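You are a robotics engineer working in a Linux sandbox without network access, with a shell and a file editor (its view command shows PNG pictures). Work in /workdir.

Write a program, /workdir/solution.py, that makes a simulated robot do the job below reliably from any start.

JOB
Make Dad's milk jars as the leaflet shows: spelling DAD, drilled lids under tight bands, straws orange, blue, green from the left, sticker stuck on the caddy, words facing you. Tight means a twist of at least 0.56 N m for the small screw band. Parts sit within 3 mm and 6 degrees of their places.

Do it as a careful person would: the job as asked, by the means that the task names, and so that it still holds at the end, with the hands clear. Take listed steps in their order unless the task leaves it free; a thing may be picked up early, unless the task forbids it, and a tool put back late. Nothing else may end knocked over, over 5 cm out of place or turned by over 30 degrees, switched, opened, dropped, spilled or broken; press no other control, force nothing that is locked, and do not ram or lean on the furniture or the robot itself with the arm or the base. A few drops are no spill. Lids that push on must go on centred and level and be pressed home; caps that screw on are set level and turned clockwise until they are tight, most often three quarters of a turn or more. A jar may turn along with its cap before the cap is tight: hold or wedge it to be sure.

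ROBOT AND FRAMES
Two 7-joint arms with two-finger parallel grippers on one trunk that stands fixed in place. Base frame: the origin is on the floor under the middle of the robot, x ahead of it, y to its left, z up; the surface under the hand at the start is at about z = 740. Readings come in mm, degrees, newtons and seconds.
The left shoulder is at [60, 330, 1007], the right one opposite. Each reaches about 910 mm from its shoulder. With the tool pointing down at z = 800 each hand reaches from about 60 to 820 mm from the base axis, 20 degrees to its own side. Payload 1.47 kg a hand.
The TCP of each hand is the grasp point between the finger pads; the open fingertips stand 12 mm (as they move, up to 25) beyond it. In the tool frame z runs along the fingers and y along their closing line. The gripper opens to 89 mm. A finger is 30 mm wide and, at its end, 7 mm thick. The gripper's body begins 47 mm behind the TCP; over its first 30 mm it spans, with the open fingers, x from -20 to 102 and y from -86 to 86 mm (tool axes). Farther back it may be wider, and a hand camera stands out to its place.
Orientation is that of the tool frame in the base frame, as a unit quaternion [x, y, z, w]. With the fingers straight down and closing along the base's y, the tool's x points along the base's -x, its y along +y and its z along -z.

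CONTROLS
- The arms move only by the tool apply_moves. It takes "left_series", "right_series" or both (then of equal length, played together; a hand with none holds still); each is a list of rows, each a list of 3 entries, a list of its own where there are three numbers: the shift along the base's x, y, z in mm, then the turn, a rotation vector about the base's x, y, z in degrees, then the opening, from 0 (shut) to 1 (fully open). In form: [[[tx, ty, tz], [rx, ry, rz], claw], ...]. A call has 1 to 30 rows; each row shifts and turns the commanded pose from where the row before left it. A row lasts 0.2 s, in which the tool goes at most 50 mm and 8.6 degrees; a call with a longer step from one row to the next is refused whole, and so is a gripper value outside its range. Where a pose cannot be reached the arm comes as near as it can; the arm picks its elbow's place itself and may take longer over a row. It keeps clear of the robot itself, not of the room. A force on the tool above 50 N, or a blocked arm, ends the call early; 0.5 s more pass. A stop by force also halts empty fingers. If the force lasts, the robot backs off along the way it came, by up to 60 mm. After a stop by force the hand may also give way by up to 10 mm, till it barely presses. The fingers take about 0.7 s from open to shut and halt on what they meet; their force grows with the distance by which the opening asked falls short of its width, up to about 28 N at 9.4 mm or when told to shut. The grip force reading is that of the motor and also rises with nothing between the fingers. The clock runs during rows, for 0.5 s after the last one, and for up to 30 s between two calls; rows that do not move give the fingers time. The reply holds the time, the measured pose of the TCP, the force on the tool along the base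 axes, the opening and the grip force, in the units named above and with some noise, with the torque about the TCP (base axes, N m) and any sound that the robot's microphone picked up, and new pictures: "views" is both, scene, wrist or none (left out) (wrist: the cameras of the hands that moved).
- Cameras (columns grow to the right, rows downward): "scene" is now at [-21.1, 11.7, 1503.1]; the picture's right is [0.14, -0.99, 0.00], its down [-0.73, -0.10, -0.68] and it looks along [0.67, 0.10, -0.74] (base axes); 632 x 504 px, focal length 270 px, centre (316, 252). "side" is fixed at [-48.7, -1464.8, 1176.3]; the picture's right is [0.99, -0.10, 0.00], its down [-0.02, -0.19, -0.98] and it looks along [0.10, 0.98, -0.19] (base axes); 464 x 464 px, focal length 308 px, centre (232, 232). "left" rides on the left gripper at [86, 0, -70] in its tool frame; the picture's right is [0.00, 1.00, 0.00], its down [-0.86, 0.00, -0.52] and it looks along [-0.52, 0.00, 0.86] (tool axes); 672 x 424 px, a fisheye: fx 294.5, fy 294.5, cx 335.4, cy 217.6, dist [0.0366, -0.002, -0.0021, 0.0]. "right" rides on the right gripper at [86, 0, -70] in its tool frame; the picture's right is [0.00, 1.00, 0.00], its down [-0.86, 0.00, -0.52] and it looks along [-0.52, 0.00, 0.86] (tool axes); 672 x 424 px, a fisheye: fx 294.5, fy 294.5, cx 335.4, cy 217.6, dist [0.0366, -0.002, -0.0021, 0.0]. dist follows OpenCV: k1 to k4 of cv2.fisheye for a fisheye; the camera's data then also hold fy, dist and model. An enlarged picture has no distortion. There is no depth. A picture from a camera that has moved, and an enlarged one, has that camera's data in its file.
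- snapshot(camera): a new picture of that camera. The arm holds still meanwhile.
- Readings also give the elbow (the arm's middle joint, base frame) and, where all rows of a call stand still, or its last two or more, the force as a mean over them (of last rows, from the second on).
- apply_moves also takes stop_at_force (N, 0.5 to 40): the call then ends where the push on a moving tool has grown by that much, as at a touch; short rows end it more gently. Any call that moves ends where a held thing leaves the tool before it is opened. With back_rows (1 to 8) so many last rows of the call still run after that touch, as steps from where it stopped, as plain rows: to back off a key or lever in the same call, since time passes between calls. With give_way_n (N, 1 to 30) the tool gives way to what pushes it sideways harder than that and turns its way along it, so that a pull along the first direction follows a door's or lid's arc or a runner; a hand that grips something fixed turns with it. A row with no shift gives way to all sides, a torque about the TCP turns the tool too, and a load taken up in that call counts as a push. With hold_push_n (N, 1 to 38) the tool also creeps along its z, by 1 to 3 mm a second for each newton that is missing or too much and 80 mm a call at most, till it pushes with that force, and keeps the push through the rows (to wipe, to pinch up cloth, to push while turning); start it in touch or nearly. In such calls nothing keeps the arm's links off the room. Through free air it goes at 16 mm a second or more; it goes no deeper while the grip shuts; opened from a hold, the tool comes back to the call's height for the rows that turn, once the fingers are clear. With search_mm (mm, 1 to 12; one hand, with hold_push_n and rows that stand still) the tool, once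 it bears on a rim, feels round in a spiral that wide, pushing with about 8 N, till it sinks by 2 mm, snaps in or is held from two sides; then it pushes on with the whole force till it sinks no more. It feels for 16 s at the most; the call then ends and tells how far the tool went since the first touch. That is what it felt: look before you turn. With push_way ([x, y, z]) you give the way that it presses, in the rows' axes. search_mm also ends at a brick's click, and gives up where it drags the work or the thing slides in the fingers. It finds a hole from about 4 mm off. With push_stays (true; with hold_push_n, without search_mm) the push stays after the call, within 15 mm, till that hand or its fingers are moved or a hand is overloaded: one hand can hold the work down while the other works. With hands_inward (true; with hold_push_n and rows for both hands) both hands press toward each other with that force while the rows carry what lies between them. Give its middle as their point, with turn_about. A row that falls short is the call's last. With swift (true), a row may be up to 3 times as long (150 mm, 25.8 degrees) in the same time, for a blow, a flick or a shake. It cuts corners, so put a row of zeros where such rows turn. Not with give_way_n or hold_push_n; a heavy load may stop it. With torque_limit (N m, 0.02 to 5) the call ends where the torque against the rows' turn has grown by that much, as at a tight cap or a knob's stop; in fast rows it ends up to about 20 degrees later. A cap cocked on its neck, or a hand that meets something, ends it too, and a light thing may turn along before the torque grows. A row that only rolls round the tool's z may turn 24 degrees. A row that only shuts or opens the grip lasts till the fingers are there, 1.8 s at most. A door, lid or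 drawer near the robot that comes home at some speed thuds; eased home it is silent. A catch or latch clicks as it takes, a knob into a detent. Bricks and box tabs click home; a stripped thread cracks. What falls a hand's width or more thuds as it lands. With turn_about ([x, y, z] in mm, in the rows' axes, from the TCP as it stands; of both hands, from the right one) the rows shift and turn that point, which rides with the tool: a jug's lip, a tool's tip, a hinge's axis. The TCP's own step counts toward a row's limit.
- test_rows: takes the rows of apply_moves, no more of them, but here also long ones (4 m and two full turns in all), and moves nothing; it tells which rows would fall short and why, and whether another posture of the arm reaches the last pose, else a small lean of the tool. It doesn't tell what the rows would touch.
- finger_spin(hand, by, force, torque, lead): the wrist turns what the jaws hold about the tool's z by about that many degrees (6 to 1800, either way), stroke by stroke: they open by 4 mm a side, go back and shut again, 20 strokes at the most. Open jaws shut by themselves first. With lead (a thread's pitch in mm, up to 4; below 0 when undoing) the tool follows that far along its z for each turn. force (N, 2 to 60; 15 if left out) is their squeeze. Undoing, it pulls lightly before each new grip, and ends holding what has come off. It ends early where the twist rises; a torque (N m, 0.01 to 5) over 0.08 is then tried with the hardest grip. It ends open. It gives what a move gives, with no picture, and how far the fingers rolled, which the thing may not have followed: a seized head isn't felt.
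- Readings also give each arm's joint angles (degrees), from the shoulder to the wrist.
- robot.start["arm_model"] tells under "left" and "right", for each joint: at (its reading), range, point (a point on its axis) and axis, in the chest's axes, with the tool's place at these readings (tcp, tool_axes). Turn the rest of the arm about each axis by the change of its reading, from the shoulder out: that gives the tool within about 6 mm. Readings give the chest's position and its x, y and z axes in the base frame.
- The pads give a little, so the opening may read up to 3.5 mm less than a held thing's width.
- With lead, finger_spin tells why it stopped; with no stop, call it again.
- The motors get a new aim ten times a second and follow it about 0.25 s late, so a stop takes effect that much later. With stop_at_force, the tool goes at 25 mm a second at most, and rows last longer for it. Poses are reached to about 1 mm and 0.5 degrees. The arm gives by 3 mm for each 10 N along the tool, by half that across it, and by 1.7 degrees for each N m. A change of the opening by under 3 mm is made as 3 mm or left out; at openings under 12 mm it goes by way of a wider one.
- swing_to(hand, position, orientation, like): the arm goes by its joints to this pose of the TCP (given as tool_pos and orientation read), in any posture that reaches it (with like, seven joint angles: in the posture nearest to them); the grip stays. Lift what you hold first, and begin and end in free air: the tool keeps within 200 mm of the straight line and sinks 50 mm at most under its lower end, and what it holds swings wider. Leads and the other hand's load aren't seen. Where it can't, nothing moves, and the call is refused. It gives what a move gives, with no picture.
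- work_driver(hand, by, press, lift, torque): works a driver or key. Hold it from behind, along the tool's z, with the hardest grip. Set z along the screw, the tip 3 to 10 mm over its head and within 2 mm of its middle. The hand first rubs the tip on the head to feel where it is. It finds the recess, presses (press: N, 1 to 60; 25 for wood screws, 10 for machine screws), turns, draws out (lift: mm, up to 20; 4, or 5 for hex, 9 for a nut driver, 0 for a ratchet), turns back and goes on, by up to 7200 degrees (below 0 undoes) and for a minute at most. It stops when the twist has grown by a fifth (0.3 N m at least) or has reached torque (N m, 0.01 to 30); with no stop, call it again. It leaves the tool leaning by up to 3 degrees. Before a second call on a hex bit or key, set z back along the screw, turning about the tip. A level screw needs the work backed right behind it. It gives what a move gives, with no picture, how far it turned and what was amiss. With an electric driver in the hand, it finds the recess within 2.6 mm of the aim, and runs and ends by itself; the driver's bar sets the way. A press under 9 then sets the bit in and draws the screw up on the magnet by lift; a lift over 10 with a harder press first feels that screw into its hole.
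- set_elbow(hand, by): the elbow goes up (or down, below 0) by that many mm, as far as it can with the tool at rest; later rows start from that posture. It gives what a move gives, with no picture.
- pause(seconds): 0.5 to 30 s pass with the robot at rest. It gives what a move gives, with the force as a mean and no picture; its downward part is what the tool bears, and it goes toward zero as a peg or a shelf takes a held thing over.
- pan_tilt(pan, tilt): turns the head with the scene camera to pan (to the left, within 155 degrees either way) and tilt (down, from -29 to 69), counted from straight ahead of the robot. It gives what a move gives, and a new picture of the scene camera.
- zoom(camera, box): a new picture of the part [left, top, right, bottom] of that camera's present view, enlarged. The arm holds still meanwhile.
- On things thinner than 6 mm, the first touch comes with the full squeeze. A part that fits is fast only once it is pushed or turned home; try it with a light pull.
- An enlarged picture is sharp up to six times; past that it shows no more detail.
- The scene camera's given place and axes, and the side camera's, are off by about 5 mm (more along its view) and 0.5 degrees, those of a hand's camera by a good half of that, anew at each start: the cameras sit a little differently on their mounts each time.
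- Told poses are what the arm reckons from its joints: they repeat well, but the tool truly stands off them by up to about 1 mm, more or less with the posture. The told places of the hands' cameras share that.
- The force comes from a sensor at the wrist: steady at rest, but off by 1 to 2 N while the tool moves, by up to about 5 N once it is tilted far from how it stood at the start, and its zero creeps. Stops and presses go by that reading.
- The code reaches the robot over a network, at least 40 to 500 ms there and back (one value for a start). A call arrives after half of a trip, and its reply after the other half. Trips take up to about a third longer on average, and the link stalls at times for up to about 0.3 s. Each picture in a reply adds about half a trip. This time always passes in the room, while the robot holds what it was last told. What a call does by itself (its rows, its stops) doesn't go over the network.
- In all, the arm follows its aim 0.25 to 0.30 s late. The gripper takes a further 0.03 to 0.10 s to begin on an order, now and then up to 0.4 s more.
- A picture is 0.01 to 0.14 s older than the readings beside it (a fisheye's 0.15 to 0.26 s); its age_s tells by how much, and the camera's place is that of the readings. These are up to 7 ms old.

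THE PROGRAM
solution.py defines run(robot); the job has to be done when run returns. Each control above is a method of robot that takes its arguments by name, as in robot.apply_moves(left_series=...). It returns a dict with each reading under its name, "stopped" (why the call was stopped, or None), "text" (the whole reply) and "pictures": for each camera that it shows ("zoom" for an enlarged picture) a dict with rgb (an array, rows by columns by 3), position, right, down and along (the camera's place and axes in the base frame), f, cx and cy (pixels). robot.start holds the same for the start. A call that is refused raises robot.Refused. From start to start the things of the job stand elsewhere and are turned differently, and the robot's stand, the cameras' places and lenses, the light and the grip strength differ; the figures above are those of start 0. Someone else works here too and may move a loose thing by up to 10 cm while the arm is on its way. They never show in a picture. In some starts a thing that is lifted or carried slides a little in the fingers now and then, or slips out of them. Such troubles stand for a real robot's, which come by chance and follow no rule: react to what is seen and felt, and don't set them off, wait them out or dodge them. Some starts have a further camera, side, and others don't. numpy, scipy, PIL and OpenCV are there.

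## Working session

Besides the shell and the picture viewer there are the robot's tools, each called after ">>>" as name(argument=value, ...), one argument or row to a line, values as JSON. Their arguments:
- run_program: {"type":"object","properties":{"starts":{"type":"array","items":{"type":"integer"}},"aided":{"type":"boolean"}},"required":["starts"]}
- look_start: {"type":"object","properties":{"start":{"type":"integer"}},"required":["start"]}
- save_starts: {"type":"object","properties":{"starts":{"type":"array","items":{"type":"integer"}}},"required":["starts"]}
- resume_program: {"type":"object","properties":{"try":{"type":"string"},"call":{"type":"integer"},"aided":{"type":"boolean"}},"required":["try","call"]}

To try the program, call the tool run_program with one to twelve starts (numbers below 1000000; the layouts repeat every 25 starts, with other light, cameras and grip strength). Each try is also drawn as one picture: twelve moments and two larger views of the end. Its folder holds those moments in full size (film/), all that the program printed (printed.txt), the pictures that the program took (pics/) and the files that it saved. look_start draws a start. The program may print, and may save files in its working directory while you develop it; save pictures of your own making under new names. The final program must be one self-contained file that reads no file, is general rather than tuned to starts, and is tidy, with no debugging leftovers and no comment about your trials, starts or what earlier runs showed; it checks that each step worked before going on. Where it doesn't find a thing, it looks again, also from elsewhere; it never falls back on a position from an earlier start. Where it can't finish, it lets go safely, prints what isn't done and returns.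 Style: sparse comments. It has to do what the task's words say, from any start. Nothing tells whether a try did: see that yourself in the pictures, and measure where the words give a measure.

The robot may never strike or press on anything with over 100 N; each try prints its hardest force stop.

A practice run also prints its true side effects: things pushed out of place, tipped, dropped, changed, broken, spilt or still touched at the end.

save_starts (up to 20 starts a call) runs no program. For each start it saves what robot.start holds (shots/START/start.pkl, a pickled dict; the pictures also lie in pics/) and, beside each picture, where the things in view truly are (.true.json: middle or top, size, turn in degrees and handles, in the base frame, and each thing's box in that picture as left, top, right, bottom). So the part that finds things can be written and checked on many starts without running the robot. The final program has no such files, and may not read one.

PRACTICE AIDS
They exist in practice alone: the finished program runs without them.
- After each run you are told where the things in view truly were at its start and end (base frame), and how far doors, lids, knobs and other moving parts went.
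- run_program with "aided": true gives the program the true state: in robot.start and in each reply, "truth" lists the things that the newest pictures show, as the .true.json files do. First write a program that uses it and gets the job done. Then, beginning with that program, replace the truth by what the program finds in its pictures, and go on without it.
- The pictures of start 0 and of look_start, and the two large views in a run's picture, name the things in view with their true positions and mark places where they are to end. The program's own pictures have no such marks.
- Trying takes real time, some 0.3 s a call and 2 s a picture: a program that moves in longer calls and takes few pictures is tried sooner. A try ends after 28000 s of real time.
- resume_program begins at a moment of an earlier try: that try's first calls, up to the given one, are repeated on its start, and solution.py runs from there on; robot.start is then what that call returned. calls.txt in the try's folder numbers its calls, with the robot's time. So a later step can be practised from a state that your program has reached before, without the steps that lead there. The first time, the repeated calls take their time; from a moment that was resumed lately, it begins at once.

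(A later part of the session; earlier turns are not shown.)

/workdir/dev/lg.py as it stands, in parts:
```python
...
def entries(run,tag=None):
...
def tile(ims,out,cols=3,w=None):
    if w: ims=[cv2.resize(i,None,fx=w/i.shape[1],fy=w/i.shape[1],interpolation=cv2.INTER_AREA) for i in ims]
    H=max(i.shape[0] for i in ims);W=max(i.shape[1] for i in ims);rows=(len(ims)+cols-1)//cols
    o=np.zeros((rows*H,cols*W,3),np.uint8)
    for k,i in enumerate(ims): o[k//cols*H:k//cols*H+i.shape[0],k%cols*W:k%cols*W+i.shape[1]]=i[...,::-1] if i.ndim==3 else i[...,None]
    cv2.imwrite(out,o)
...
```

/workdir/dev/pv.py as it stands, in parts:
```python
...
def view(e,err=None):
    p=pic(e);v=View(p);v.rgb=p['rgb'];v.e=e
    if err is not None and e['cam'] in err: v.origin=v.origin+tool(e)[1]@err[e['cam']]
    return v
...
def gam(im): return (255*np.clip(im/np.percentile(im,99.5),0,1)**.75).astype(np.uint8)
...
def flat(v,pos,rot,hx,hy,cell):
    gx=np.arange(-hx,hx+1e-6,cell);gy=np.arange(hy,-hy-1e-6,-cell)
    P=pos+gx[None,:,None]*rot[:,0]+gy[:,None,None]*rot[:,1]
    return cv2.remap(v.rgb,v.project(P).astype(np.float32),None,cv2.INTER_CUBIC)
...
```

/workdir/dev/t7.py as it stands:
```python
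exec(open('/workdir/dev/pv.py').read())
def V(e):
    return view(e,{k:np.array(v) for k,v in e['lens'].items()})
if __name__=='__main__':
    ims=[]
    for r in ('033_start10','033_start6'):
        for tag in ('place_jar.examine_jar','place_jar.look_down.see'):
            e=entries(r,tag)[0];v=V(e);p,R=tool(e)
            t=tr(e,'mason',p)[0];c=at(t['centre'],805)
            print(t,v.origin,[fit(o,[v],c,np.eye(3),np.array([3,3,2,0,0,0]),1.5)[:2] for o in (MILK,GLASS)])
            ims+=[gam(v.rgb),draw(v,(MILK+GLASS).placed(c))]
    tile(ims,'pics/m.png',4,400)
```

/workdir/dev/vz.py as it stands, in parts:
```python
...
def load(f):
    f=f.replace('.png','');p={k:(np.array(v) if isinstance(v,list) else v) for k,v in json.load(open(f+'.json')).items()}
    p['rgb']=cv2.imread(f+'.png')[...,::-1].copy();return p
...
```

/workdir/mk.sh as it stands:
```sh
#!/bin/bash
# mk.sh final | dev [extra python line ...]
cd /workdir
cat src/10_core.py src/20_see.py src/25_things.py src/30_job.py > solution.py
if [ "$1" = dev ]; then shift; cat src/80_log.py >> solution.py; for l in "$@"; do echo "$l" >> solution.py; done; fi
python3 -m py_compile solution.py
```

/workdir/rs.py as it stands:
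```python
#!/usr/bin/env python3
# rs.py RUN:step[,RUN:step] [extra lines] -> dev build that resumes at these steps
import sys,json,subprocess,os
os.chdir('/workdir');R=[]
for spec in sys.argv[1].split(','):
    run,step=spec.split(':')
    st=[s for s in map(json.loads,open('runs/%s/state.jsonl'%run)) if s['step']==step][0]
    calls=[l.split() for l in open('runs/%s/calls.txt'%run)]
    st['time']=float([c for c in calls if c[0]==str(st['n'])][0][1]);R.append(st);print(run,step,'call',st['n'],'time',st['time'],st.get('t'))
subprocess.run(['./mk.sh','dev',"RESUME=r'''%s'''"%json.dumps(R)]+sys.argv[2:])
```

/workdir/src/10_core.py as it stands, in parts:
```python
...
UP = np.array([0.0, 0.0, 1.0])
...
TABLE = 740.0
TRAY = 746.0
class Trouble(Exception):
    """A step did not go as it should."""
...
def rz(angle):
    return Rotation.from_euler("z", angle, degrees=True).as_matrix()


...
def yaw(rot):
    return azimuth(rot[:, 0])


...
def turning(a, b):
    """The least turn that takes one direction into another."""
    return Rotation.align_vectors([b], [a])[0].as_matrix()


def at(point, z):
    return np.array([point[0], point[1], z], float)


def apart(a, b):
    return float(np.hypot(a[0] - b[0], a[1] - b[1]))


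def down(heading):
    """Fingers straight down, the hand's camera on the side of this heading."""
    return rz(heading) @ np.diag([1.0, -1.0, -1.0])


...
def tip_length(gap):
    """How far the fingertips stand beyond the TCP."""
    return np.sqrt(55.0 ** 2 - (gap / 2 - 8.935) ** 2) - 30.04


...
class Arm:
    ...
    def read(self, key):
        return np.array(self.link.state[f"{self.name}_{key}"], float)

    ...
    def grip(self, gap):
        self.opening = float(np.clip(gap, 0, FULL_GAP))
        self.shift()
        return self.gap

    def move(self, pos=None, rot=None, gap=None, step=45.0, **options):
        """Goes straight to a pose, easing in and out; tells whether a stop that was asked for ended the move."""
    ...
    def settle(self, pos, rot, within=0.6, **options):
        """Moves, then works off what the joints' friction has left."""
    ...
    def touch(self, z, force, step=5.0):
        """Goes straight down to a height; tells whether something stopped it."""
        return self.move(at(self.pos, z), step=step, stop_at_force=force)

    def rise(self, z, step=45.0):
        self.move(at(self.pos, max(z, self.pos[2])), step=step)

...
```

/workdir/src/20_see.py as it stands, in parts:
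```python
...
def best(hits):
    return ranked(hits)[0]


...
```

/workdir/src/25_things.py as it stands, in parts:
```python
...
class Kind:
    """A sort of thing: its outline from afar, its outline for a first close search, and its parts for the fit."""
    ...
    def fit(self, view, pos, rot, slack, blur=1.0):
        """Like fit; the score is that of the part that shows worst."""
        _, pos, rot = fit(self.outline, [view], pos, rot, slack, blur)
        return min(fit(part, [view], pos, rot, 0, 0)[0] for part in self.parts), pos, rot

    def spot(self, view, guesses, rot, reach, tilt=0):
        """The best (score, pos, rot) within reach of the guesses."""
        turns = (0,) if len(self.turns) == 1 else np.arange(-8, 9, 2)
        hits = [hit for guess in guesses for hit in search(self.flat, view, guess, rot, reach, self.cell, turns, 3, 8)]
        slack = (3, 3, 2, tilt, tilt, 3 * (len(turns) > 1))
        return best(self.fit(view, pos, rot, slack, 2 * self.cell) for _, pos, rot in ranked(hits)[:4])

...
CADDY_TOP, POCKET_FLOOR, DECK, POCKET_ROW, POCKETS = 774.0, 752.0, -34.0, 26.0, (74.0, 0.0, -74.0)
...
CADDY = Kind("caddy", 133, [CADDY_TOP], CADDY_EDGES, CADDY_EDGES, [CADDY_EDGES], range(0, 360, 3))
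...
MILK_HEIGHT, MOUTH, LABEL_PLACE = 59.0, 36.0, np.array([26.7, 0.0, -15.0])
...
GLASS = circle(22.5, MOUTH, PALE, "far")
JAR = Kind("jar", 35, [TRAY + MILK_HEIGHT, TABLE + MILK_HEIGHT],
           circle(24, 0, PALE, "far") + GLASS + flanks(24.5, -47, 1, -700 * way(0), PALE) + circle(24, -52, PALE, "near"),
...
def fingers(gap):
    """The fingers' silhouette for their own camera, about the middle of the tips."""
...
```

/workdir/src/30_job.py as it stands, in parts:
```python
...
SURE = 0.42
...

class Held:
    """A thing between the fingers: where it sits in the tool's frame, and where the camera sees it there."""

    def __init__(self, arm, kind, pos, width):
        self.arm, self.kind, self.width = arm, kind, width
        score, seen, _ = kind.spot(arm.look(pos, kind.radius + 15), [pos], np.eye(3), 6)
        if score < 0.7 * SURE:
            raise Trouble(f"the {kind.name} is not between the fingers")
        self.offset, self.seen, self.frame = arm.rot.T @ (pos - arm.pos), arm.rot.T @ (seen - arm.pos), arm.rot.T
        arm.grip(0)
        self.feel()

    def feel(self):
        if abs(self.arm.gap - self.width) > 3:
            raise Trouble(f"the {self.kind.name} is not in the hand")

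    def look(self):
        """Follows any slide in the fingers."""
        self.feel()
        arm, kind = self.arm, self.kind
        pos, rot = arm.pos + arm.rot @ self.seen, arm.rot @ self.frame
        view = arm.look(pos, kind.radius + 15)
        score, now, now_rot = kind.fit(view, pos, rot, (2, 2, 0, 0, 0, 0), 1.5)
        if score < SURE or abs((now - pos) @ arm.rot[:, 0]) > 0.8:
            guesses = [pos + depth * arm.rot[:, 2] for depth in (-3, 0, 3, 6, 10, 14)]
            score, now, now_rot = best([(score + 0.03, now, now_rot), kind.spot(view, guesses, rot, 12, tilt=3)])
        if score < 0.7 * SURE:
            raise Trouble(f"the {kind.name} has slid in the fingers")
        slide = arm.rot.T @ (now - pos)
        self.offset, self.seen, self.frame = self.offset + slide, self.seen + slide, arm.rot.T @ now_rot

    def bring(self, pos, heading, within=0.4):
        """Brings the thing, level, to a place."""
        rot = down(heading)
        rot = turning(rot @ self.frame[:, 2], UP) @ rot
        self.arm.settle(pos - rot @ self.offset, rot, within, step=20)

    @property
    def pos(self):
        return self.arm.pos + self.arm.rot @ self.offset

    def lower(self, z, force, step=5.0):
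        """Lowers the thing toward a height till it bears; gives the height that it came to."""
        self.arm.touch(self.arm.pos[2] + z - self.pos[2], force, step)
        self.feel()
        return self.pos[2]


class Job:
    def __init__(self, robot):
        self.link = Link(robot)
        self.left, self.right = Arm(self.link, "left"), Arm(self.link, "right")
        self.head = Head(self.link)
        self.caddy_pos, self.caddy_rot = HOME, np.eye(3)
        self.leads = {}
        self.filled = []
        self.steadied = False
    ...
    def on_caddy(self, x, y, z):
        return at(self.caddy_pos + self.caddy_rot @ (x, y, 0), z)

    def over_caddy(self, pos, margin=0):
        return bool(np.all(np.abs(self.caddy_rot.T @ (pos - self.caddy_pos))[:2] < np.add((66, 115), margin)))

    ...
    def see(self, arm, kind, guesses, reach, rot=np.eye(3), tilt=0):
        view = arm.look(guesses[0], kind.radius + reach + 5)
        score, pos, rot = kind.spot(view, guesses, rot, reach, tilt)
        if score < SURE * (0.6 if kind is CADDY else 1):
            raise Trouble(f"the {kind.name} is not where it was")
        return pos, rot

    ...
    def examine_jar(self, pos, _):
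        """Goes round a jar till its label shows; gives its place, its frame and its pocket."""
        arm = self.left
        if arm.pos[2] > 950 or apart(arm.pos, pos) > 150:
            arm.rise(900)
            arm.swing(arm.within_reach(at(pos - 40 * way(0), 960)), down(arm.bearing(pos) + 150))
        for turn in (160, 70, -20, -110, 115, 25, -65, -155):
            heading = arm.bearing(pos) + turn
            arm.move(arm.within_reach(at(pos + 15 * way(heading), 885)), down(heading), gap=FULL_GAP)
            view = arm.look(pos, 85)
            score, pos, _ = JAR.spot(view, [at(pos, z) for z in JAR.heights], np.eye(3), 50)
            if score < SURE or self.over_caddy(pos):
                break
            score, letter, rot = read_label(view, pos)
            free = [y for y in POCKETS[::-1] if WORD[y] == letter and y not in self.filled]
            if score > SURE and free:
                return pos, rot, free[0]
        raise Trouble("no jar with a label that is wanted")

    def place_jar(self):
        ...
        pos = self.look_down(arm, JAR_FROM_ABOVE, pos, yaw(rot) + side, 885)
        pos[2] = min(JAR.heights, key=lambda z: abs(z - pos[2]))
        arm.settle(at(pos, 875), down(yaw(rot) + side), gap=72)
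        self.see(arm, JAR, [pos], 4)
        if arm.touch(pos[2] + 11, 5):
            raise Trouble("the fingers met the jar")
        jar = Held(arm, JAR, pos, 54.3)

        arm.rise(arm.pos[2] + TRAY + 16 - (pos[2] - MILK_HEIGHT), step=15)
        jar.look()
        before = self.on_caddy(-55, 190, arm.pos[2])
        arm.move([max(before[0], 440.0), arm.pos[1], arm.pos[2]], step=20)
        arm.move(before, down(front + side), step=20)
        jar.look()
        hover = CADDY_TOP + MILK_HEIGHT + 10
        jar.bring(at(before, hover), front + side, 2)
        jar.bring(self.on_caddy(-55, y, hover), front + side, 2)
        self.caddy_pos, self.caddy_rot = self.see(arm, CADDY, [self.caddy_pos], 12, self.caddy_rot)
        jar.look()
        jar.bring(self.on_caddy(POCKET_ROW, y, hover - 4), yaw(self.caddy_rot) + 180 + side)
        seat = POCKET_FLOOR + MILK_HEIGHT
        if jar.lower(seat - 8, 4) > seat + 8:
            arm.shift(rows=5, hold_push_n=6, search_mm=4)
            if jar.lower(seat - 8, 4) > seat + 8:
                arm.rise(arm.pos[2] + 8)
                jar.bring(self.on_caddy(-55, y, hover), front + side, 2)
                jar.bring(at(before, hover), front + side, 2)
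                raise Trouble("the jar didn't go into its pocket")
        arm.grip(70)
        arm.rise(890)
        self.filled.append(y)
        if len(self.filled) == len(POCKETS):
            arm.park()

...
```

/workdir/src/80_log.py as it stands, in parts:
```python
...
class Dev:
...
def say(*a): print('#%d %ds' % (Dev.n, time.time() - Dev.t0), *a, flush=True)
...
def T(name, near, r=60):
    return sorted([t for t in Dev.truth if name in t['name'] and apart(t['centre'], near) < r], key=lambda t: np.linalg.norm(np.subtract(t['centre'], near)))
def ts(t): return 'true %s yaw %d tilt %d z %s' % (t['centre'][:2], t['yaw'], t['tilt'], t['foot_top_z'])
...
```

>>> resume_program(
  try="033_start10",
  call=119,
  aided=true,
)

```text
start 10: the program ran to its end; ended at 229 s after 33 calls; force stops 0; side effects: none; picture: runs/034_start10/film.png
truly, at the start (base frame, mm): oak jar caddy middle [579.0, 67.0, 757.0], turned 25.0 degrees; small mason jar middle [592.0, 362.0, 793.0], turned -91.0 degrees; small drilled lid middle [660.0, -135.0, 759.0], turned -90.0 degrees; striped straw middle [756.0, 338.0, 825.0], turned -91.0 degrees; small mason jar middle [604.0, 268.0, 793.0], turned -91.0 degrees; small drilled lid middle [660.0, -227.0, 759.0], turned -90.0 degrees; striped straw middle [759.0, 458.0, 825.0], turned -91.0 degrees; small mason jar middle [584.0, 454.0, 793.0], turned 79.0 degrees; small drilled lid middle [660.0, -319.0, 759.0], turned -90.0 degrees; striped straw middle [758.0, 398.0, 825.0], turned -91.0 degrees; speech bubble sticker middle [570.0, -210.0, 786.0], turned -90.0 degrees; small screw band middle [747.0, -135.0, 753.0], turned -90.0 degrees; small screw band middle [747.0, -319.0, 753.0], turned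 -90.0 degrees; small screw band middle [747.0, -227.0, 753.0], turned -90.0 degrees; lid tray middle [655.0, -230.0, 763.0], turned -90.0 degrees; jar tray middle [652.0, 360.0, 760.0], turned -91.0 degrees
truly, at the end (base frame, mm): oak jar caddy middle [428.0, -7.0, 757.0], turned -90.0 degrees; small mason jar middle [524.0, 351.0, 793.0], turned -100.0 degrees; small drilled lid middle [660.0, -135.0, 759.0], turned -90.0 degrees; striped straw middle [685.0, 300.0, 825.0], turned -100.0 degrees; small mason jar middle [459.0, 271.0, 793.0], turned -92.0 degrees; small drilled lid middle [660.0, -227.0, 759.0], turned -90.0 degrees; striped straw middle [704.0, 421.0, 825.0], turned -100.0 degrees; small mason jar middle [530.0, 444.0, 793.0], turned 70.0 degrees; small drilled lid middle [660.0, -319.0, 759.0], turned -90.0 degrees; striped straw middle [693.0, 362.0, 825.0], turned -100.0 degrees; speech bubble sticker middle [394.0, -6.0, 774.0], turned -86.0 degrees; small screw band middle [747.0, -135.0, 753.0], turned -90.0 degrees; small screw band middle [747.0, -319.0, 753.0], turned -90.0 degrees; small screw band middle [747.0, -227.0, 753.0], turned -90.0 degrees; jar tray middle [582.0, 341.0, 760.0], turned -100.0 degrees
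#122 275s ===== jar 1 time 178.1
#126 282s survey jar 0.67(609,266) 0.53(598,359)
#130 288s place_jar.examine_jar jar 0.69 [604.03 269.65 806.84] yaw 0.0 tilt 0.0 true [604.0, 268.0] yaw -91 tilt 0 z [746.0, 841.0]
#130 289s place_jar.examine_jar read_label 0.80 A yaw 178.4
#133 301s place_jar.look_down.see jar 0.59 [602.96 268.85 806.06] yaw 0.0 tilt 0.0 true [604.0, 268.0] yaw -91 tilt 0 z [746.0, 841.0]
#136 304s place_jar.see jar 0.57 [602.61 268.85 805.92] yaw 0.0 tilt 0.0 true [604.0, 268.0] yaw -91 tilt 0 z [746.0, 841.0]
#137 308s    place_jar left [602.8, 268.4, 816.1] F [-0.3, 0.0, 0.6] T [0.0, -0.04, 0.0] gap 71.5 
#138 310s place_jar.__init__ jar 0.51 [603.19 267.68 805.97] yaw 0.0 tilt 0.0 true [604.0, 268.0] yaw -91 tilt 0 z [746.0, 841.0]
#141 316s place_jar held jar [-0.04  1.28 11.1 ] slide [0.41 1.45 0.  ] tilt 0.2 pos [601.4  268.48 821.2 ] true [603.0, 268.0] yaw -92 tilt 0 z [762.0, 857.0]
#144 352s TROUBLE place_jar the left hand did not reach [440. 268. 832.]
jar 1: the left hand did not reach [440. 268. 832.]
#148 364s    let_go left [444.7, 268.8, 838.6] F [0.2, 1.0, 4.1] T [-0.05, -0.04, 0.0] gap 52.5 stopped in row 4 (left hand): the force on the tool changed by as much
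#152 380s END [] ['jar 1', 'jar 2', 'jar 3', 'lid 1', 'lid 2', 'lid 3', 'band 1', 'tightening band 1', 'band 2', 'tightening band 2', 'band 3', 'tightening band 3', 'the green straw', 'the blue straw', 'the orange straw', 'the last look']
```

```bash
cd /workdir && sed -n 14,30p runs/034_start10/moves.txt | cut -c1-240; grep -n "jar" dev/a1.py | head -30
```

```text
#133 200.4 place_jar.look_down.see zoom r  {'camera': 'left'}
#134 202.0 place_jar apply_moves l n3 d[ -2.34 -79.55  -9.8 ] r[ 0.    0.16 -0.44] g72.0  -> [603.6, 268.6, 875.2] F [-0.3, 0.3, 0.2] T [-0.04, -0.06, -0.01] g 71.5 j [-20  23  30 107 -14  54 -76] 
#135 202.9 place_jar apply_moves l n1 d[-0.45  0.17 -0.14] r[-0.05  0.17 -0.08] g72.0  -> [603.4, 268.5, 874.8] F [-0.2, 0.7, 0.2] T [-0.09, -0.03, 0.0] g 71.5 j [-20  23  30 106 -14  55 -76] 
#136 202.9 place_jar.see zoom r  {'camera': 'left'}
#137 207.5 place_jar apply_moves l n18 d[  0.    0.  -58.8] r[0. 0. 0.] g72.0 {'stop_at_force': 5} -> [602.8, 268.4, 816.1] F [-0.3, 0.0, 0.6] T [0.0, -0.04, 0.0] g 71.5 j [-19  28  28 109 -18  47 -74] 
#138 207.5 place_jar.__init__ zoom r  {'camera': 'left'}
#139 209.6 place_jar.__init__ apply_moves l n1 d[0. 0. 0.] r[0. 0. 0.] g0.0  -> [603.0, 268.5, 816.3] F [-0.2, 0.1, 0.4] T [0.01, -0.01, 0.0] g 54.3 j [-19  28  28 109 -18  47 -74] 
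#140 210.8 place_jar apply_moves l n2 d[ 0.  0. 16.] r[0. 0. 0.] g0.0  -> [602.7, 268.4, 832.3] F [-0.6, 0.2, -1.9] T [-0.03, -0.09, 0.0] g 54.3 j [-19  27  28 108 -16  49 -74] 
#141 210.8 place_jar.look zoom r  {'camera': 'left'}
#142 214.3 place_jar apply_moves l n13 d[-162.7    0.     0. ] r[0. 0. 0.] g0.0  -> [446.5, 268.4, 837.8] F [5.3, 0.3, 7.8] T [-0.09, -0.44, -0.26] g 56.7 j [-24  -4  34 145   4  37 -86] 
#143 215.2 place_jar apply_moves l n1 d[-6.5  0.  -5.5] r[0. 0. 0.] g0.0  -> [444.3, 267.9, 838.1] F [9.8, -0.7, 13.4] T [0.0, -0.77, -0.3] g 56.7 j [-24  -5  34 146   4  35 -86] 
#144 216.1 place_jar apply_moves l n1 d[-4.3  0.5 -5.8] r[0. 0. 0.] g0.0  -> [443.8, 267.9, 837.8] F [11.2, 0.2, 22.8] T [-0.1, -0.84, -0.25] g 56.7 j [-24  -6  34 147   5  34 -86] 
#145 217.3 let_go apply_moves r n3 d[ 0.  0. 15.] r[0. 0. 0.] g6.0  -> [300.0, -500.1, 1015.1] F [0.3, -0.1, -0.2] T [0.02, 0.04, -0.01] g 6.0 j [-36 -37   0 141   0  75  54] 
#146 218.2 let_go apply_moves r n1 d[0. 0. 0.] r[0. 0. 0.] g6.0  -> [300.0, -500.1, 1014.8] F [0.1, -0.1, -0.3] T [0.01, 0.01, -0.01] g 6.0 j [-36 -37   0 141   0  75  54] 
#147 219.1 let_go swing_to r  {'hand': 'right', 'position': [300.0, -500.0, 1000.0]} -> [299.8, -500.3, 1000.0] F [-0.1, 0.0, 0.2] T [-0.01, -0.03, 0.0] g 6.0 j [-36 -36   0 144   0  73  54] 
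#148 220.6 let_go apply_moves l n25 d[  0.    0.  -82.6] r[0. 0. 0.] g0.0 {'stop_at_force': 3} -> [444.7, 268.8, 838.6] F [0.2, 1.0, 4.1] T [-0.05, -0.04, 0.0] g 52.5 j [-24  -6  34 147   5  34 -86] stopped in row 4 (left hand): the force o
#149 221.8 let_go apply_moves l n1 d[0. 0. 0.] r[0. 0. 0.] g68.5  -> [444.1, 268.8, 836.2] F [0.3, 0.4, 0.6] T [-0.04, -0.05, 0.0] g 68.4 j [-24  -6  34 148   4  34 -86] 
24:    jars=T('mason');lids=T('lid');lids=[t for t in lids if 'drilled' in t['name']];bands=T('band');st=T('sticker')[0];straws=T('straw')
25:    ymid=(xy(lids[1])[1]+xy(jars[1])[1])/2
88:    # jars
89:    L.swing(np.array([540,ymid+270,990.]),135);look(L,'jars');world('j0');jars=sorted(T('mason'),key=lambda t:t['centre'][1])
90:    for i,(j,u) in enumerate(zip(jars,(0,-74,74))):
94:            L.move(at(J+30*way(n if i<2 else hd),875),down(hd),gap=FULL_GAP);look(L,'jar%d'%i,at(J,800),65)
97:            world('MOVED jar');j=[t for t in T('mason') if all(apart(xy(t),xy(o))>5 for o in jars if o is not j) and t['centre'][2]<797][0];jars[i]=j;continue
99:        L.settle(at(J,875),down(hp),gap=70);look(L,'jar_over',at(J,800),65);t=T('mason',J,130)
101:            world('MOVED jar late');j=[t for t in T('mason') if all(apart(xy(t),xy(o))>5 for o in jars if o is not j) and t['centre'][2]<797][0];jars[i]=j;continue
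104:        L.grip(0);sh(L,'jar')
106:            L.move(at(J,856),step=15);look(L,'jar_held',at(J,840),65);held(L,'mason','jar')
108:            world('jar carried');c=T('caddy')[0];C=xy(c);cy=c['yaw']+90
114:        look(L,'pocket');look(L,'pocket',on(u,0,774),110);look(H,'pocket_head',on(u,0,790),70);t=held(L,'mason','jar')
120:        L.grip(70);L.move(at(L.pos,885));world('jar in');break
121:    L.park();look(H,'jars_done',on(0,0,800),140);jars=T('mason')
132:    for j,t in zip(jars[::-1],lids[::-1]):
141:        R.move(at(R.pos,860),stop_at_force=2);sh(R,'lid on');R.grip(64);R.move(at(J,890));look(R,'lid_on',at(J,849),42);say(ts(T('drilled',J)[0]),'jar',ts(T('mason',J)[0]))
143:    c=T('caddy')[0];C=xy(c);cy=c['yaw']+90;jars=T('mason')
147:    for j,t in zip(jars[::-1],bands[::-1]):
167:        say(tq);R.move(None,down(R.heading+6));R.grip(66);R.move(at(J,900));look(R,'band_on',at(J,850),42);say(ts(T('band',J)[0]),'jar',ts(T('mason',J)[0]))
168:    R.park();L.move(L.pos+[0,10,25]);L.move(L.pos+[0,120,100]);L.park();world('bands');look(H,'bands_done',on(0,0,800),140);jars=T('mason');straws=T('straw')
172:    for j,t in zip(jars[::-1],[straws[0],straws[2],straws[1]]):
```

View /workdir/runs/034_start10/film.png

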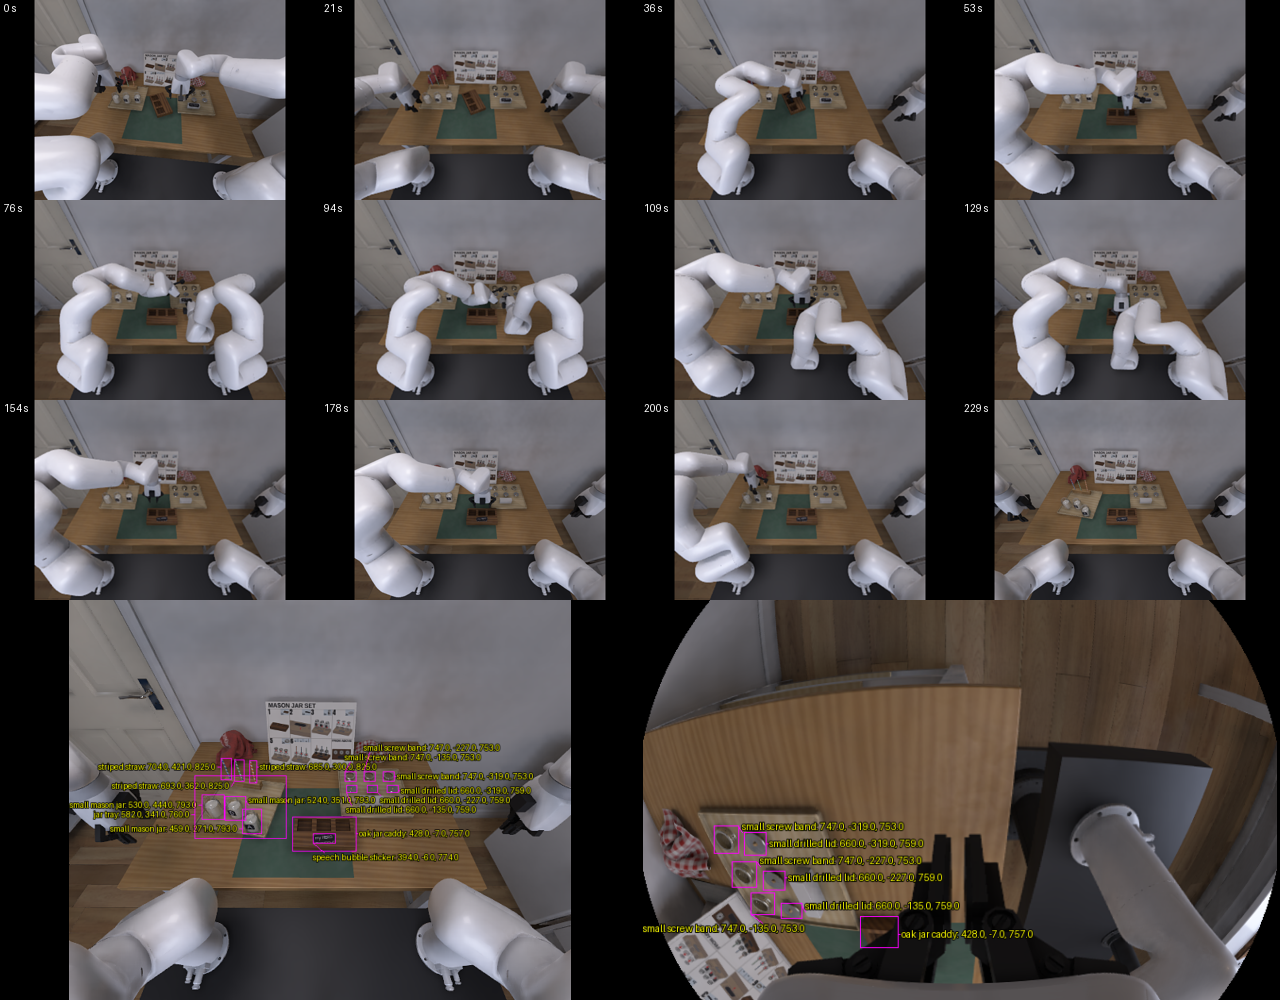

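```bash
cd /workdir && cat > dev/t9.py <<'E'
exec(open('/workdir/dev/t7.py').read().split("if __name__")[0])
r='030_start111'
E=[e for e in entries(r) if e['tag'].startswith('jar')]
for e in E: print(e['tag'],e['name'],pic(e)['position'],pic(e)['rgb'].shape)
r='022_start10'
E=[e for e in entries(r) if e['tag'].startswith('jar')]
for e in E[:12]: print(e['tag'],e['name'],pic(e)['position'],pic(e)['rgb'].shape)
print([t for t in json.load(open(glob.glob('/workdir/shots/10/pics/*scene.true.json')[0])) if 'tray' in t['name']])
E
python3 dev/t9.py
```

```text
jar0 zoom [517.7, 286.1, 950.1] (672, 672, 3)
jar_over zoom [608.6, 312.7, 945.7] (672, 672, 3)
jar1 zoom [504.4, 377.6, 949.9] (672, 672, 3)
jar2 zoom [504.6, 568.7, 950.4] (672, 672, 3)
jar2 zoom [656.0, 569.1, 950.0] (672, 672, 3)
jar2 zoom [651.3, 429.5, 949.2] (672, 672, 3)
jar2 zoom [494.4, 411.8, 949.7] (672, 672, 3)
jar_over zoom [658.7, 494.4, 944.5] (672, 672, 3)
jars left [477.9, 399.6, 1059.8] (424, 672, 3)
jar0 zoom [498.6, 310.5, 946.1] (672, 672, 3)
jar_over zoom [604.8, 355.0, 945.1] (672, 672, 3)
jar_held zoom [604.2, 354.6, 925.7] (672, 672, 3)
jar1 zoom [487.1, 406.2, 944.3] (672, 672, 3)
jar_over zoom [593.2, 448.4, 945.2] (672, 672, 3)
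jar_held zoom [593.1, 448.1, 925.8] (672, 672, 3)
jar2 zoom [501.4, 535.8, 944.8] (672, 672, 3)
jar2 zoom [665.2, 537.2, 944.7] (672, 672, 3)
jar2 zoom [665.8, 371.7, 944.4] (672, 672, 3)
jar2 zoom [500.8, 371.4, 945.3] (672, 672, 3)
jar_over zoom [566.6, 369.7, 945.2] (672, 672, 3)Traceback (most recent call last):
  File "/workdir/dev/t9.py", line 8, in <module>
    print([t for t in json.load(open(glob.glob('/workdir/shots/10/pics/*scene.true.json')[0])) if 'tray' in t['name']])
                                                                                                            ~^^^^^^^^
TypeError: string indices must be integers, not 'str'
```

```bash
cd /workdir && cat > dev/t9.py <<'E'
exec(open('/workdir/dev/t7.py').read().split("if __name__")[0])
r='022_start10'
E=[e for e in entries(r) if e['tag'].startswith('jar')]
vs=[view(E[i]) for i in (0,1,2,3)]
ims=[gam(v.rgb) for v in vs]
z=view(entries('033_start10','place_jar.examine_jar')[0]);vs.append(z)
# plane at tray floor height around the near right corner
out=[]
for v in (vs[0],vs[1],z): out.append(cv2.resize(gam(flat(v,np.array([580,270,746.]),rz(-90),70,70,.25)),(560,560)))
for v in (vs[0],vs[1],z): print(v.origin)
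tile(out+[cv2.resize(ims[1],(560,560)),cv2.resize(ims[2],(560,560)),cv2.resize(ims[0][:,124:548],(560,560))],'pics/m.png',3,480)
E
python3 dev/t9.py
```

```text
[ 477.9  399.6 1059.8]
[498.6 310.5 946.1]
[518.4 312.2 954.9]
```

View /workdir/pics/m.png

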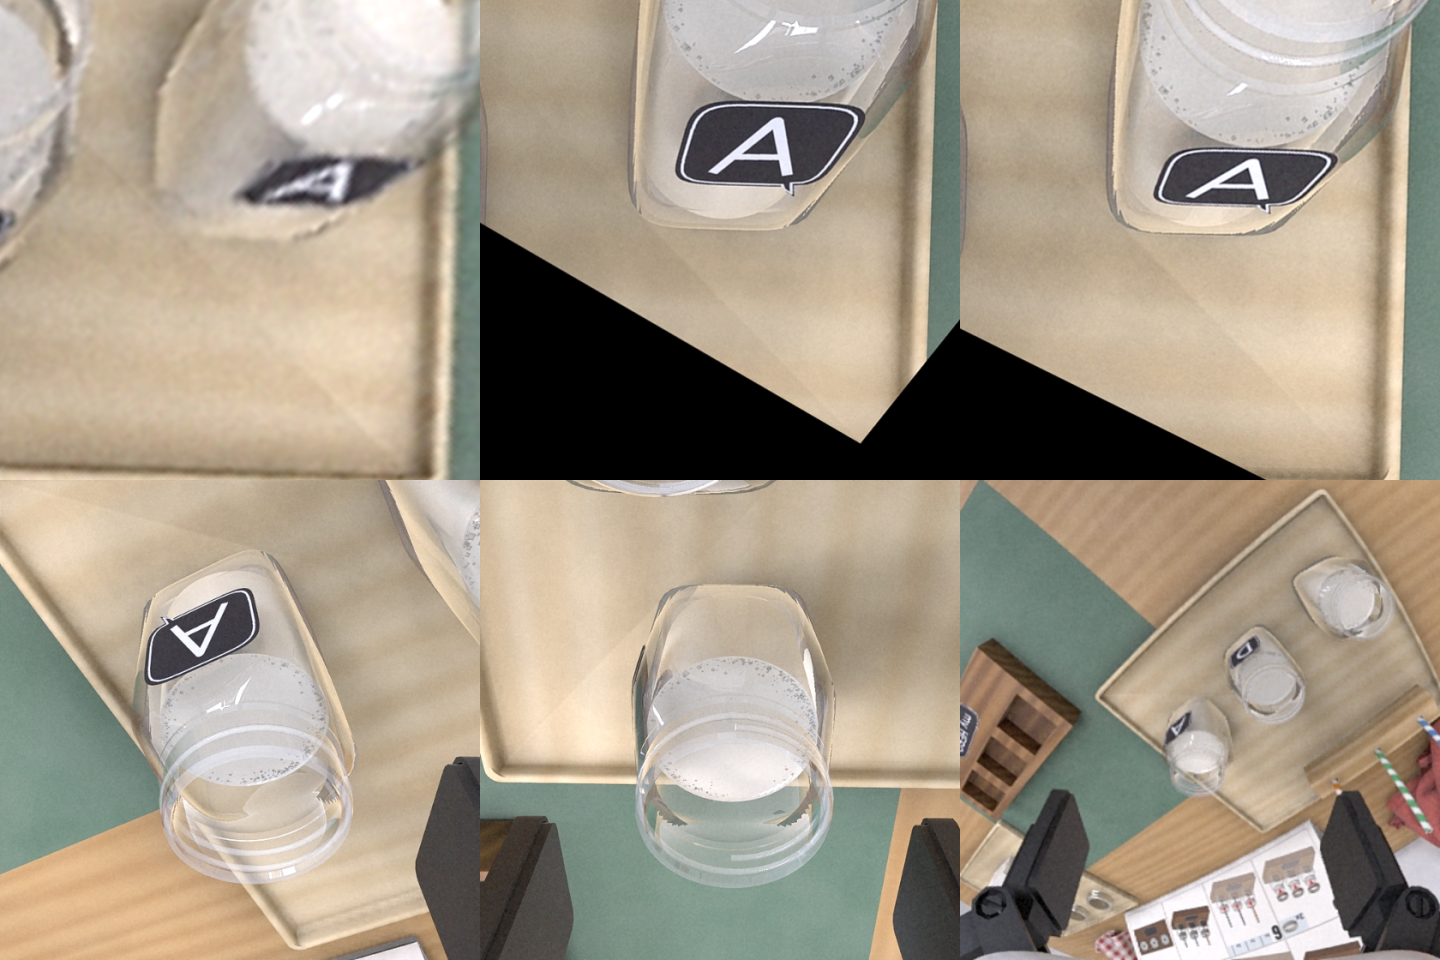

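```bash
cd /workdir && cat > dev/x1.py <<'E'
def run(robot):
    if 'left_tool_pos' not in robot.start: robot.start = robot.pause(seconds=0.5)
    Dev.job = job = Job(robot); a = job.left
    for p in ((512,330),(540,310),(620,212),(505,-200),(380,300)):
        a.move(at(a.pos,900),gap=0); a.move(at(p,900),down(0 if p[0]!=620 else 90)); a.move(at(p,812)); a.touch(755,2,3)
        say('PROBE',p,a.pos[2]-tip_length(0))
    a.move(at(a.pos,900))
E
./mk.sh dev "$(cat dev/x1.py)"
```

```text
(no output)
```

>>> resume_program(
  try="033_start10",
  call=119,
  aided=true,
)

```text
start 10: the program ran to its end; ended at 236 s after 24 calls; force stops 0; side effects: none; picture: runs/035_start10/film.png
truly, at the start (base frame, mm): oak jar caddy middle [579.0, 67.0, 757.0], turned 25.0 degrees; small mason jar middle [592.0, 362.0, 793.0], turned -91.0 degrees; small drilled lid middle [660.0, -135.0, 759.0], turned -90.0 degrees; striped straw middle [756.0, 338.0, 825.0], turned -91.0 degrees; small mason jar middle [604.0, 268.0, 793.0], turned -91.0 degrees; small drilled lid middle [660.0, -227.0, 759.0], turned -90.0 degrees; striped straw middle [759.0, 458.0, 825.0], turned -91.0 degrees; small mason jar middle [584.0, 454.0, 793.0], turned 79.0 degrees; small drilled lid middle [660.0, -319.0, 759.0], turned -90.0 degrees; striped straw middle [758.0, 398.0, 825.0], turned -91.0 degrees; speech bubble sticker middle [570.0, -210.0, 786.0], turned -90.0 degrees; small screw band middle [747.0, -135.0, 753.0], turned -90.0 degrees; small screw band middle [747.0, -319.0, 753.0], turned -90.0 degrees; small screw band middle [747.0, -227.0, 753.0], turned -90.0 degrees; lid tray middle [655.0, -230.0, 763.0], turned -90.0 degrees; jar tray middle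 [652.0, 360.0, 760.0], turned -91.0 degrees
truly, at the end (base frame, mm): oak jar caddy middle [428.0, -7.0, 757.0], turned -90.0 degrees; small mason jar middle [592.0, 362.0, 793.0], turned -91.0 degrees; small drilled lid middle [660.0, -135.0, 759.0], turned -90.0 degrees; striped straw middle [756.0, 338.0, 825.0], turned -91.0 degrees; small mason jar middle [604.0, 268.0, 793.0], turned -91.0 degrees; small drilled lid middle [660.0, -227.0, 759.0], turned -90.0 degrees; striped straw middle [759.0, 458.0, 825.0], turned -91.0 degrees; small mason jar middle [584.0, 454.0, 793.0], turned 79.0 degrees; small drilled lid middle [660.0, -319.0, 759.0], turned -90.0 degrees; striped straw middle [758.0, 398.0, 825.0], turned -91.0 degrees; speech bubble sticker middle [394.0, -6.0, 774.0], turned -86.0 degrees; small screw band middle [747.0, -135.0, 753.0], turned -90.0 degrees; small screw band middle [747.0, -319.0, 753.0], turned -90.0 degrees; small screw band middle [747.0, -227.0, 753.0], turned -90.0 degrees; jar tray middle [652.0, 360.0, 760.0], turned -91.0 degrees
#7 13s     left [511.2, 329.2, 779.5] F [-0.2, -0.1, 0.7] T [0.03, -0.03, 0.0] gap 0.0 stopped in row 18 (left hand): the force on the tool changed by as muc
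#7 13s PROBE (512, 330) 755.2706184391235
#11 25s     left [541.0, 309.2, 772.8] F [-0.8, -0.1, 0.9] T [0.04, -0.1, 0.01] gap 0.0 stopped in row 21 (left hand): the force on the tool changed by as muc
#11 25s PROBE (540, 310) 748.5706184391235
#15 38s     left [619.6, 212.0, 779.8] F [-0.8, 0.3, 1.2] T [-0.02, -0.04, 0.01] gap 0.0 stopped in row 18 (left hand): the force on the tool changed by as muc
#15 38s PROBE (620, 212) 755.5706184391235
#19 53s     left [505.1, -199.8, 779.8] F [-0.4, 0.1, 0.9] T [0.0, -0.06, 0.01] gap 0.0 stopped in row 18 (left hand): the force on the tool changed by as muc
#19 53s PROBE (505, -200) 755.5706184391235
#23 67s     left [380.1, 300.1, 764.6] F [-0.5, 0.1, 0.9] T [0.0, -0.06, 0.0] gap 0.0 stopped in row 24 (left hand): the force on the tool changed by as muc
#23 67s PROBE (380, 300) 740.3706184391235
```

```bash
cd /workdir && cat > dev/x1.py <<'E'
_mv = Arm.move
def _mv2(self, pos=None, rot=None, gap=None, step=45.0, **o):
    if self.holding and pos is not None and apart(pos, self.pos) > 100 and rot is None and self.name == 'left':
        p0 = self.pos
        for k in range(1, 9):
            _mv(self, p0 + (np.array(pos) - p0) * k / 8, step=step); self.look(self.pos, 70)
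            say('LEG', self.pos, self.gap, self.read('contact_force'), [ts(t) for t in T('mason', self.pos)])
        raise Trouble('end')
    return _mv(self, pos, rot, gap, step, **o)
Arm.move = _mv2
E
./rs.py "033_start10:jar 1" TRIES=1 "$(cat dev/x1.py)"
```

```text
033_start10 jar 1 call 119 time 176.4 None
```

>>> resume_program(
  try="033_start10",
  call=119,
  aided=true,
)

```text
start 10: the program ran to its end; ended at 231 s after 39 calls; force stops 0; side effects: none; picture: runs/036_start10/film.png
truly, at the start (base frame, mm): oak jar caddy middle [579.0, 67.0, 757.0], turned 25.0 degrees; small mason jar middle [592.0, 362.0, 793.0], turned -91.0 degrees; small drilled lid middle [660.0, -135.0, 759.0], turned -90.0 degrees; striped straw middle [756.0, 338.0, 825.0], turned -91.0 degrees; small mason jar middle [604.0, 268.0, 793.0], turned -91.0 degrees; small drilled lid middle [660.0, -227.0, 759.0], turned -90.0 degrees; striped straw middle [759.0, 458.0, 825.0], turned -91.0 degrees; small mason jar middle [584.0, 454.0, 793.0], turned 79.0 degrees; small drilled lid middle [660.0, -319.0, 759.0], turned -90.0 degrees; striped straw middle [758.0, 398.0, 825.0], turned -91.0 degrees; speech bubble sticker middle [570.0, -210.0, 786.0], turned -90.0 degrees; small screw band middle [747.0, -135.0, 753.0], turned -90.0 degrees; small screw band middle [747.0, -319.0, 753.0], turned -90.0 degrees; small screw band middle [747.0, -227.0, 753.0], turned -90.0 degrees; lid tray middle [655.0, -230.0, 763.0], turned -90.0 degrees; jar tray middle [652.0, 360.0, 760.0], turned -91.0 degrees
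truly, at the end (base frame, mm): oak jar caddy middle [428.0, -7.0, 757.0], turned -90.0 degrees; small mason jar middle [588.0, 361.0, 793.0], turned -92.0 degrees; small drilled lid middle [660.0, -135.0, 759.0], turned -90.0 degrees; striped straw middle [752.0, 335.0, 825.0], turned -92.0 degrees; small mason jar middle [532.0, 269.0, 793.0], turned -92.0 degrees; small drilled lid middle [660.0, -227.0, 759.0], turned -90.0 degrees; striped straw middle [757.0, 455.0, 825.0], turned -92.0 degrees; small mason jar middle [582.0, 453.0, 793.0], turned 78.0 degrees; small drilled lid middle [660.0, -319.0, 759.0], turned -90.0 degrees; striped straw middle [755.0, 395.0, 825.0], turned -92.0 degrees; speech bubble sticker middle [394.0, -6.0, 774.0], turned -86.0 degrees; small screw band middle [747.0, -135.0, 753.0], turned -90.0 degrees; small screw band middle [747.0, -319.0, 753.0], turned -90.0 degrees; small screw band middle [747.0, -227.0, 753.0], turned -90.0 degrees
#122 4s ===== jar 1 time 178.1
#126 11s survey jar 0.67(610,267) 0.55(598,359) 0.43(625,478)
#130 18s place_jar.examine_jar jar 0.69 [603.7  269.84 806.44] yaw 0.0 tilt 0.0 true [604.0, 268.0] yaw -91 tilt 0 z [746.0, 841.0]
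#130 19s place_jar.examine_jar read_label 0.80 A yaw 178.5
#133 31s place_jar.look_down.see jar 0.58 [603.08 268.79 806.24] yaw 0.0 tilt 0.0 true [604.0, 268.0] yaw -91 tilt 0 z [746.0, 841.0]
#136 35s place_jar.see jar 0.57 [602.76 268.55 806.29] yaw 0.0 tilt 0.0 true [604.0, 268.0] yaw -91 tilt 0 z [746.0, 841.0]
#137 38s    place_jar left [602.8, 268.3, 815.3] F [-0.3, 0.1, 0.2] T [-0.01, -0.05, 0.0] gap 71.5 
#138 40s place_jar.__init__ jar 0.49 [602.81 266.94 806.7 ] yaw 0.0 tilt 0.0 true [604.0, 268.0] yaw -91 tilt 0 z [746.0, 841.0]
#141 46s place_jar.look jar 0.59 [602.12 268.61 821.87] yaw 0.0 tilt 0.1 true [603.0, 269.0] yaw -91 tilt 0 z [762.0, 857.0]
#141 46s place_jar held jar [-1.7   0.56 11.72] slide [-1.17  0.83  1.42] tilt 0.3 pos [602.4  270.46 820.17] true [603.0, 269.0] yaw -91 tilt 0 z [762.0, 857.0]
#143 50s LEG [582.  268.7 831.2] 54.3 [-0.2  0.3 -1.8] ['true [582.0, 269.0] yaw -91 tilt 0 z [761.0, 856.0]']
#145 57s LEG [562.6 268.4 832.4] 54.9 [-1.1  0.4  2.1] ['true [562.0, 268.0] yaw -92 tilt 0 z [746.0, 841.0]']
#147 77s LEG [543.6 269.4 834. ] 53.3 [ 1.9 -0.3  3.5] ['true [544.0, 269.0] yaw -92 tilt 0 z [746.0, 841.0]']
#150 81s TROUBLE place_jar the left hand did not reach [521. 269. 832.]
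jar 1: the left hand did not reach [521. 269. 832.]
#154 88s    let_go left [524.8, 269.3, 838.5] F [0.4, 0.4, 2.4] T [0.0, -0.04, 0.0] gap 51.5 stopped in row 3 (left hand): the force on the tool changed by as much
#158 93s END [] ['jar 1', 'jar 2', 'jar 3', 'lid 1', 'lid 2', 'lid 3', 'band 1', 'tightening band 1', 'band 2', 'tightening band 2', 'band 3', 'tightening band 3', 'the green straw', 'the blue straw', 'the orange straw', 'the last look']
```

```bash
cd /workdir && python3 - <<'E'
p='src/30_job.py';s=open(p).read()
a=s.index("class Held:");b=s.index("class Job:")
s=s[:a]+'''class Held:
    """Grips a thing; keeps where it sits in the tool's frame, and where the camera sees it there."""

    def __init__(self, arm, kind, pos, width):
        self.arm, self.kind, self.width = arm, kind, width
        self.offset, self.frame = arm.rot.T @ (pos - arm.pos) * (1, 0, 1), arm.rot.T
        self.unloaded = arm.read("contact_force")[2]
        arm.grip(0)
        self.feel()
        score, seen, _ = kind.spot(arm.look(pos, kind.radius + 15), [self.pos], np.eye(3), 10)
        if score < 0.7 * SURE or apart(seen, self.pos) > 4:
            raise Trouble(f"the {kind.name} is not between the fingers")
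        self.seen = arm.rot.T @ (seen - arm.pos)

    @property
    def pos(self):
        return self.arm.pos + self.arm.rot @ self.offset

    def feel(self):
        if abs(self.arm.gap - self.width) > 3:
            raise Trouble(f"the {self.kind.name} is not in the hand")

    def look(self):
        """Follows any slide in the fingers."""
        self.feel()
        arm, kind = self.arm, self.kind
        pos, rot = arm.pos + arm.rot @ self.seen, arm.rot @ self.frame
        view = arm.look(pos, kind.radius + 15)
        score, now, now_rot = kind.fit(view, pos, rot, (2, 2, 0, 0, 0, 0), 1.5)
        if score < SURE or np.linalg.norm(now - pos) > 1.5:
            guesses = [pos + depth * arm.rot[:, 2] for depth in (-3, 0, 3, 6, 10, 14)]
            score, now, now_rot = best([(score + 0.03, now, now_rot), kind.spot(view, guesses, rot, 12, tilt=3)])
        if score < 0.7 * SURE:
            raise Trouble(f"the {kind.name} has slid in the fingers")
        slide = arm.rot.T @ (now - pos) * (1, 0, 1)
        if np.linalg.norm(slide) > kind.radius / 25:
            self.offset, self.seen, self.frame = self.offset + slide, self.seen + slide, arm.rot.T @ now_rot

    def level(self, heading):
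        return turning(down(heading) @ self.frame[:, 2], UP) @ down(heading)

    def carry(self, pos, heading):
        """Carries a heavy thing, level, and stops if it bumps or slips onto something."""
        for _ in range(4):
            rot = self.level(heading)
            stopped = self.arm.move(pos - rot @ self.offset, rot, step=20, stop_at_force=2)
            if self.arm.read("contact_force")[2] > self.unloaded - 1:
                raise Trouble(f"the {self.kind.name} has slipped")
            self.look()
            if not stopped:
                return
        raise Trouble(f"the {self.kind.name} catches on something")

    def bring(self, pos, heading, within=0.4):
        """Brings the thing, level, exactly to a place."""
        rot = self.level(heading)
        self.arm.settle(pos - rot @ self.offset, rot, within, step=20)

    def lower(self, z, force, step=5.0):
        """Lowers the thing toward a height till it bears; gives the height that it came to."""
        self.arm.touch(self.arm.pos[2] + z - self.pos[2], force, step)
        self.feel()
        return self.pos[2]


'''+s[b:]
a=s.index("        arm.rise(arm.pos[2] + TRAY + 16");b=s.index("        seat = POCKET_FLOOR + MILK_HEIGHT")
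s=s[:a]+'''        low, hover = max(pos[2], TRAY + MILK_HEIGHT + 8) + 10, CADDY_TOP + MILK_HEIGHT + 8
        if self.over_caddy(pos, 40):
            jar.bring(at(pos, max(low, hover)), yaw(rot) + side, 2)
        else:
            beside = self.on_caddy(DECK, 190, low)
            jar.bring(at(pos, low), yaw(rot) + side, 2)
            jar.carry([min(pos[0], 440.0), pos[1], low], yaw(rot) + side)
            jar.carry(beside, front + side)
            jar.carry(at(beside, hover), front + side)
        jar.carry(self.on_caddy(DECK, y, hover), front + side)
        self.caddy_pos, self.caddy_rot = self.see(arm, CADDY, [self.caddy_pos], 12, self.caddy_rot)
        front = yaw(self.caddy_rot) + 180
        jar.carry(self.on_caddy(POCKET_ROW, y, hover), front + side)
        jar.bring(self.on_caddy(POCKET_ROW, y, hover - 3), front + side)
'''+s[b:]
s=s.replace("""                arm.rise(arm.pos[2] + 8)
                jar.bring(self.on_caddy(-55, y, hover), front + side, 2)
                jar.bring(at(before, hover), front + side, 2)
""","""                arm.rise(arm.pos[2] + 8)
                jar.carry(self.on_caddy(DECK, y, hover), front + side)
""")
s=s.replace("if score < SURE or self.over_caddy(pos):\n                break","if score < SURE or any(apart(pos, self.on_caddy(POCKET_ROW, y, 0)) < 30 for y in self.filled):\n                break")
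open(p,'w').write(s)
p='src/25_things.py';s=open(p).read()
s=s.replace("JAR = Kind(\"jar\", 35, [TRAY + MILK_HEIGHT, TABLE + MILK_HEIGHT],","JAR = Kind(\"jar\", 35, [floor + MILK_HEIGHT for floor in (TRAY, TABLE, CADDY_TOP)],")
open(p,'w').write(s)
E
./rs.py "033_start10:jar 1" TRIES=2
```

```text
033_start10 jar 1 call 119 time 176.4 None
```

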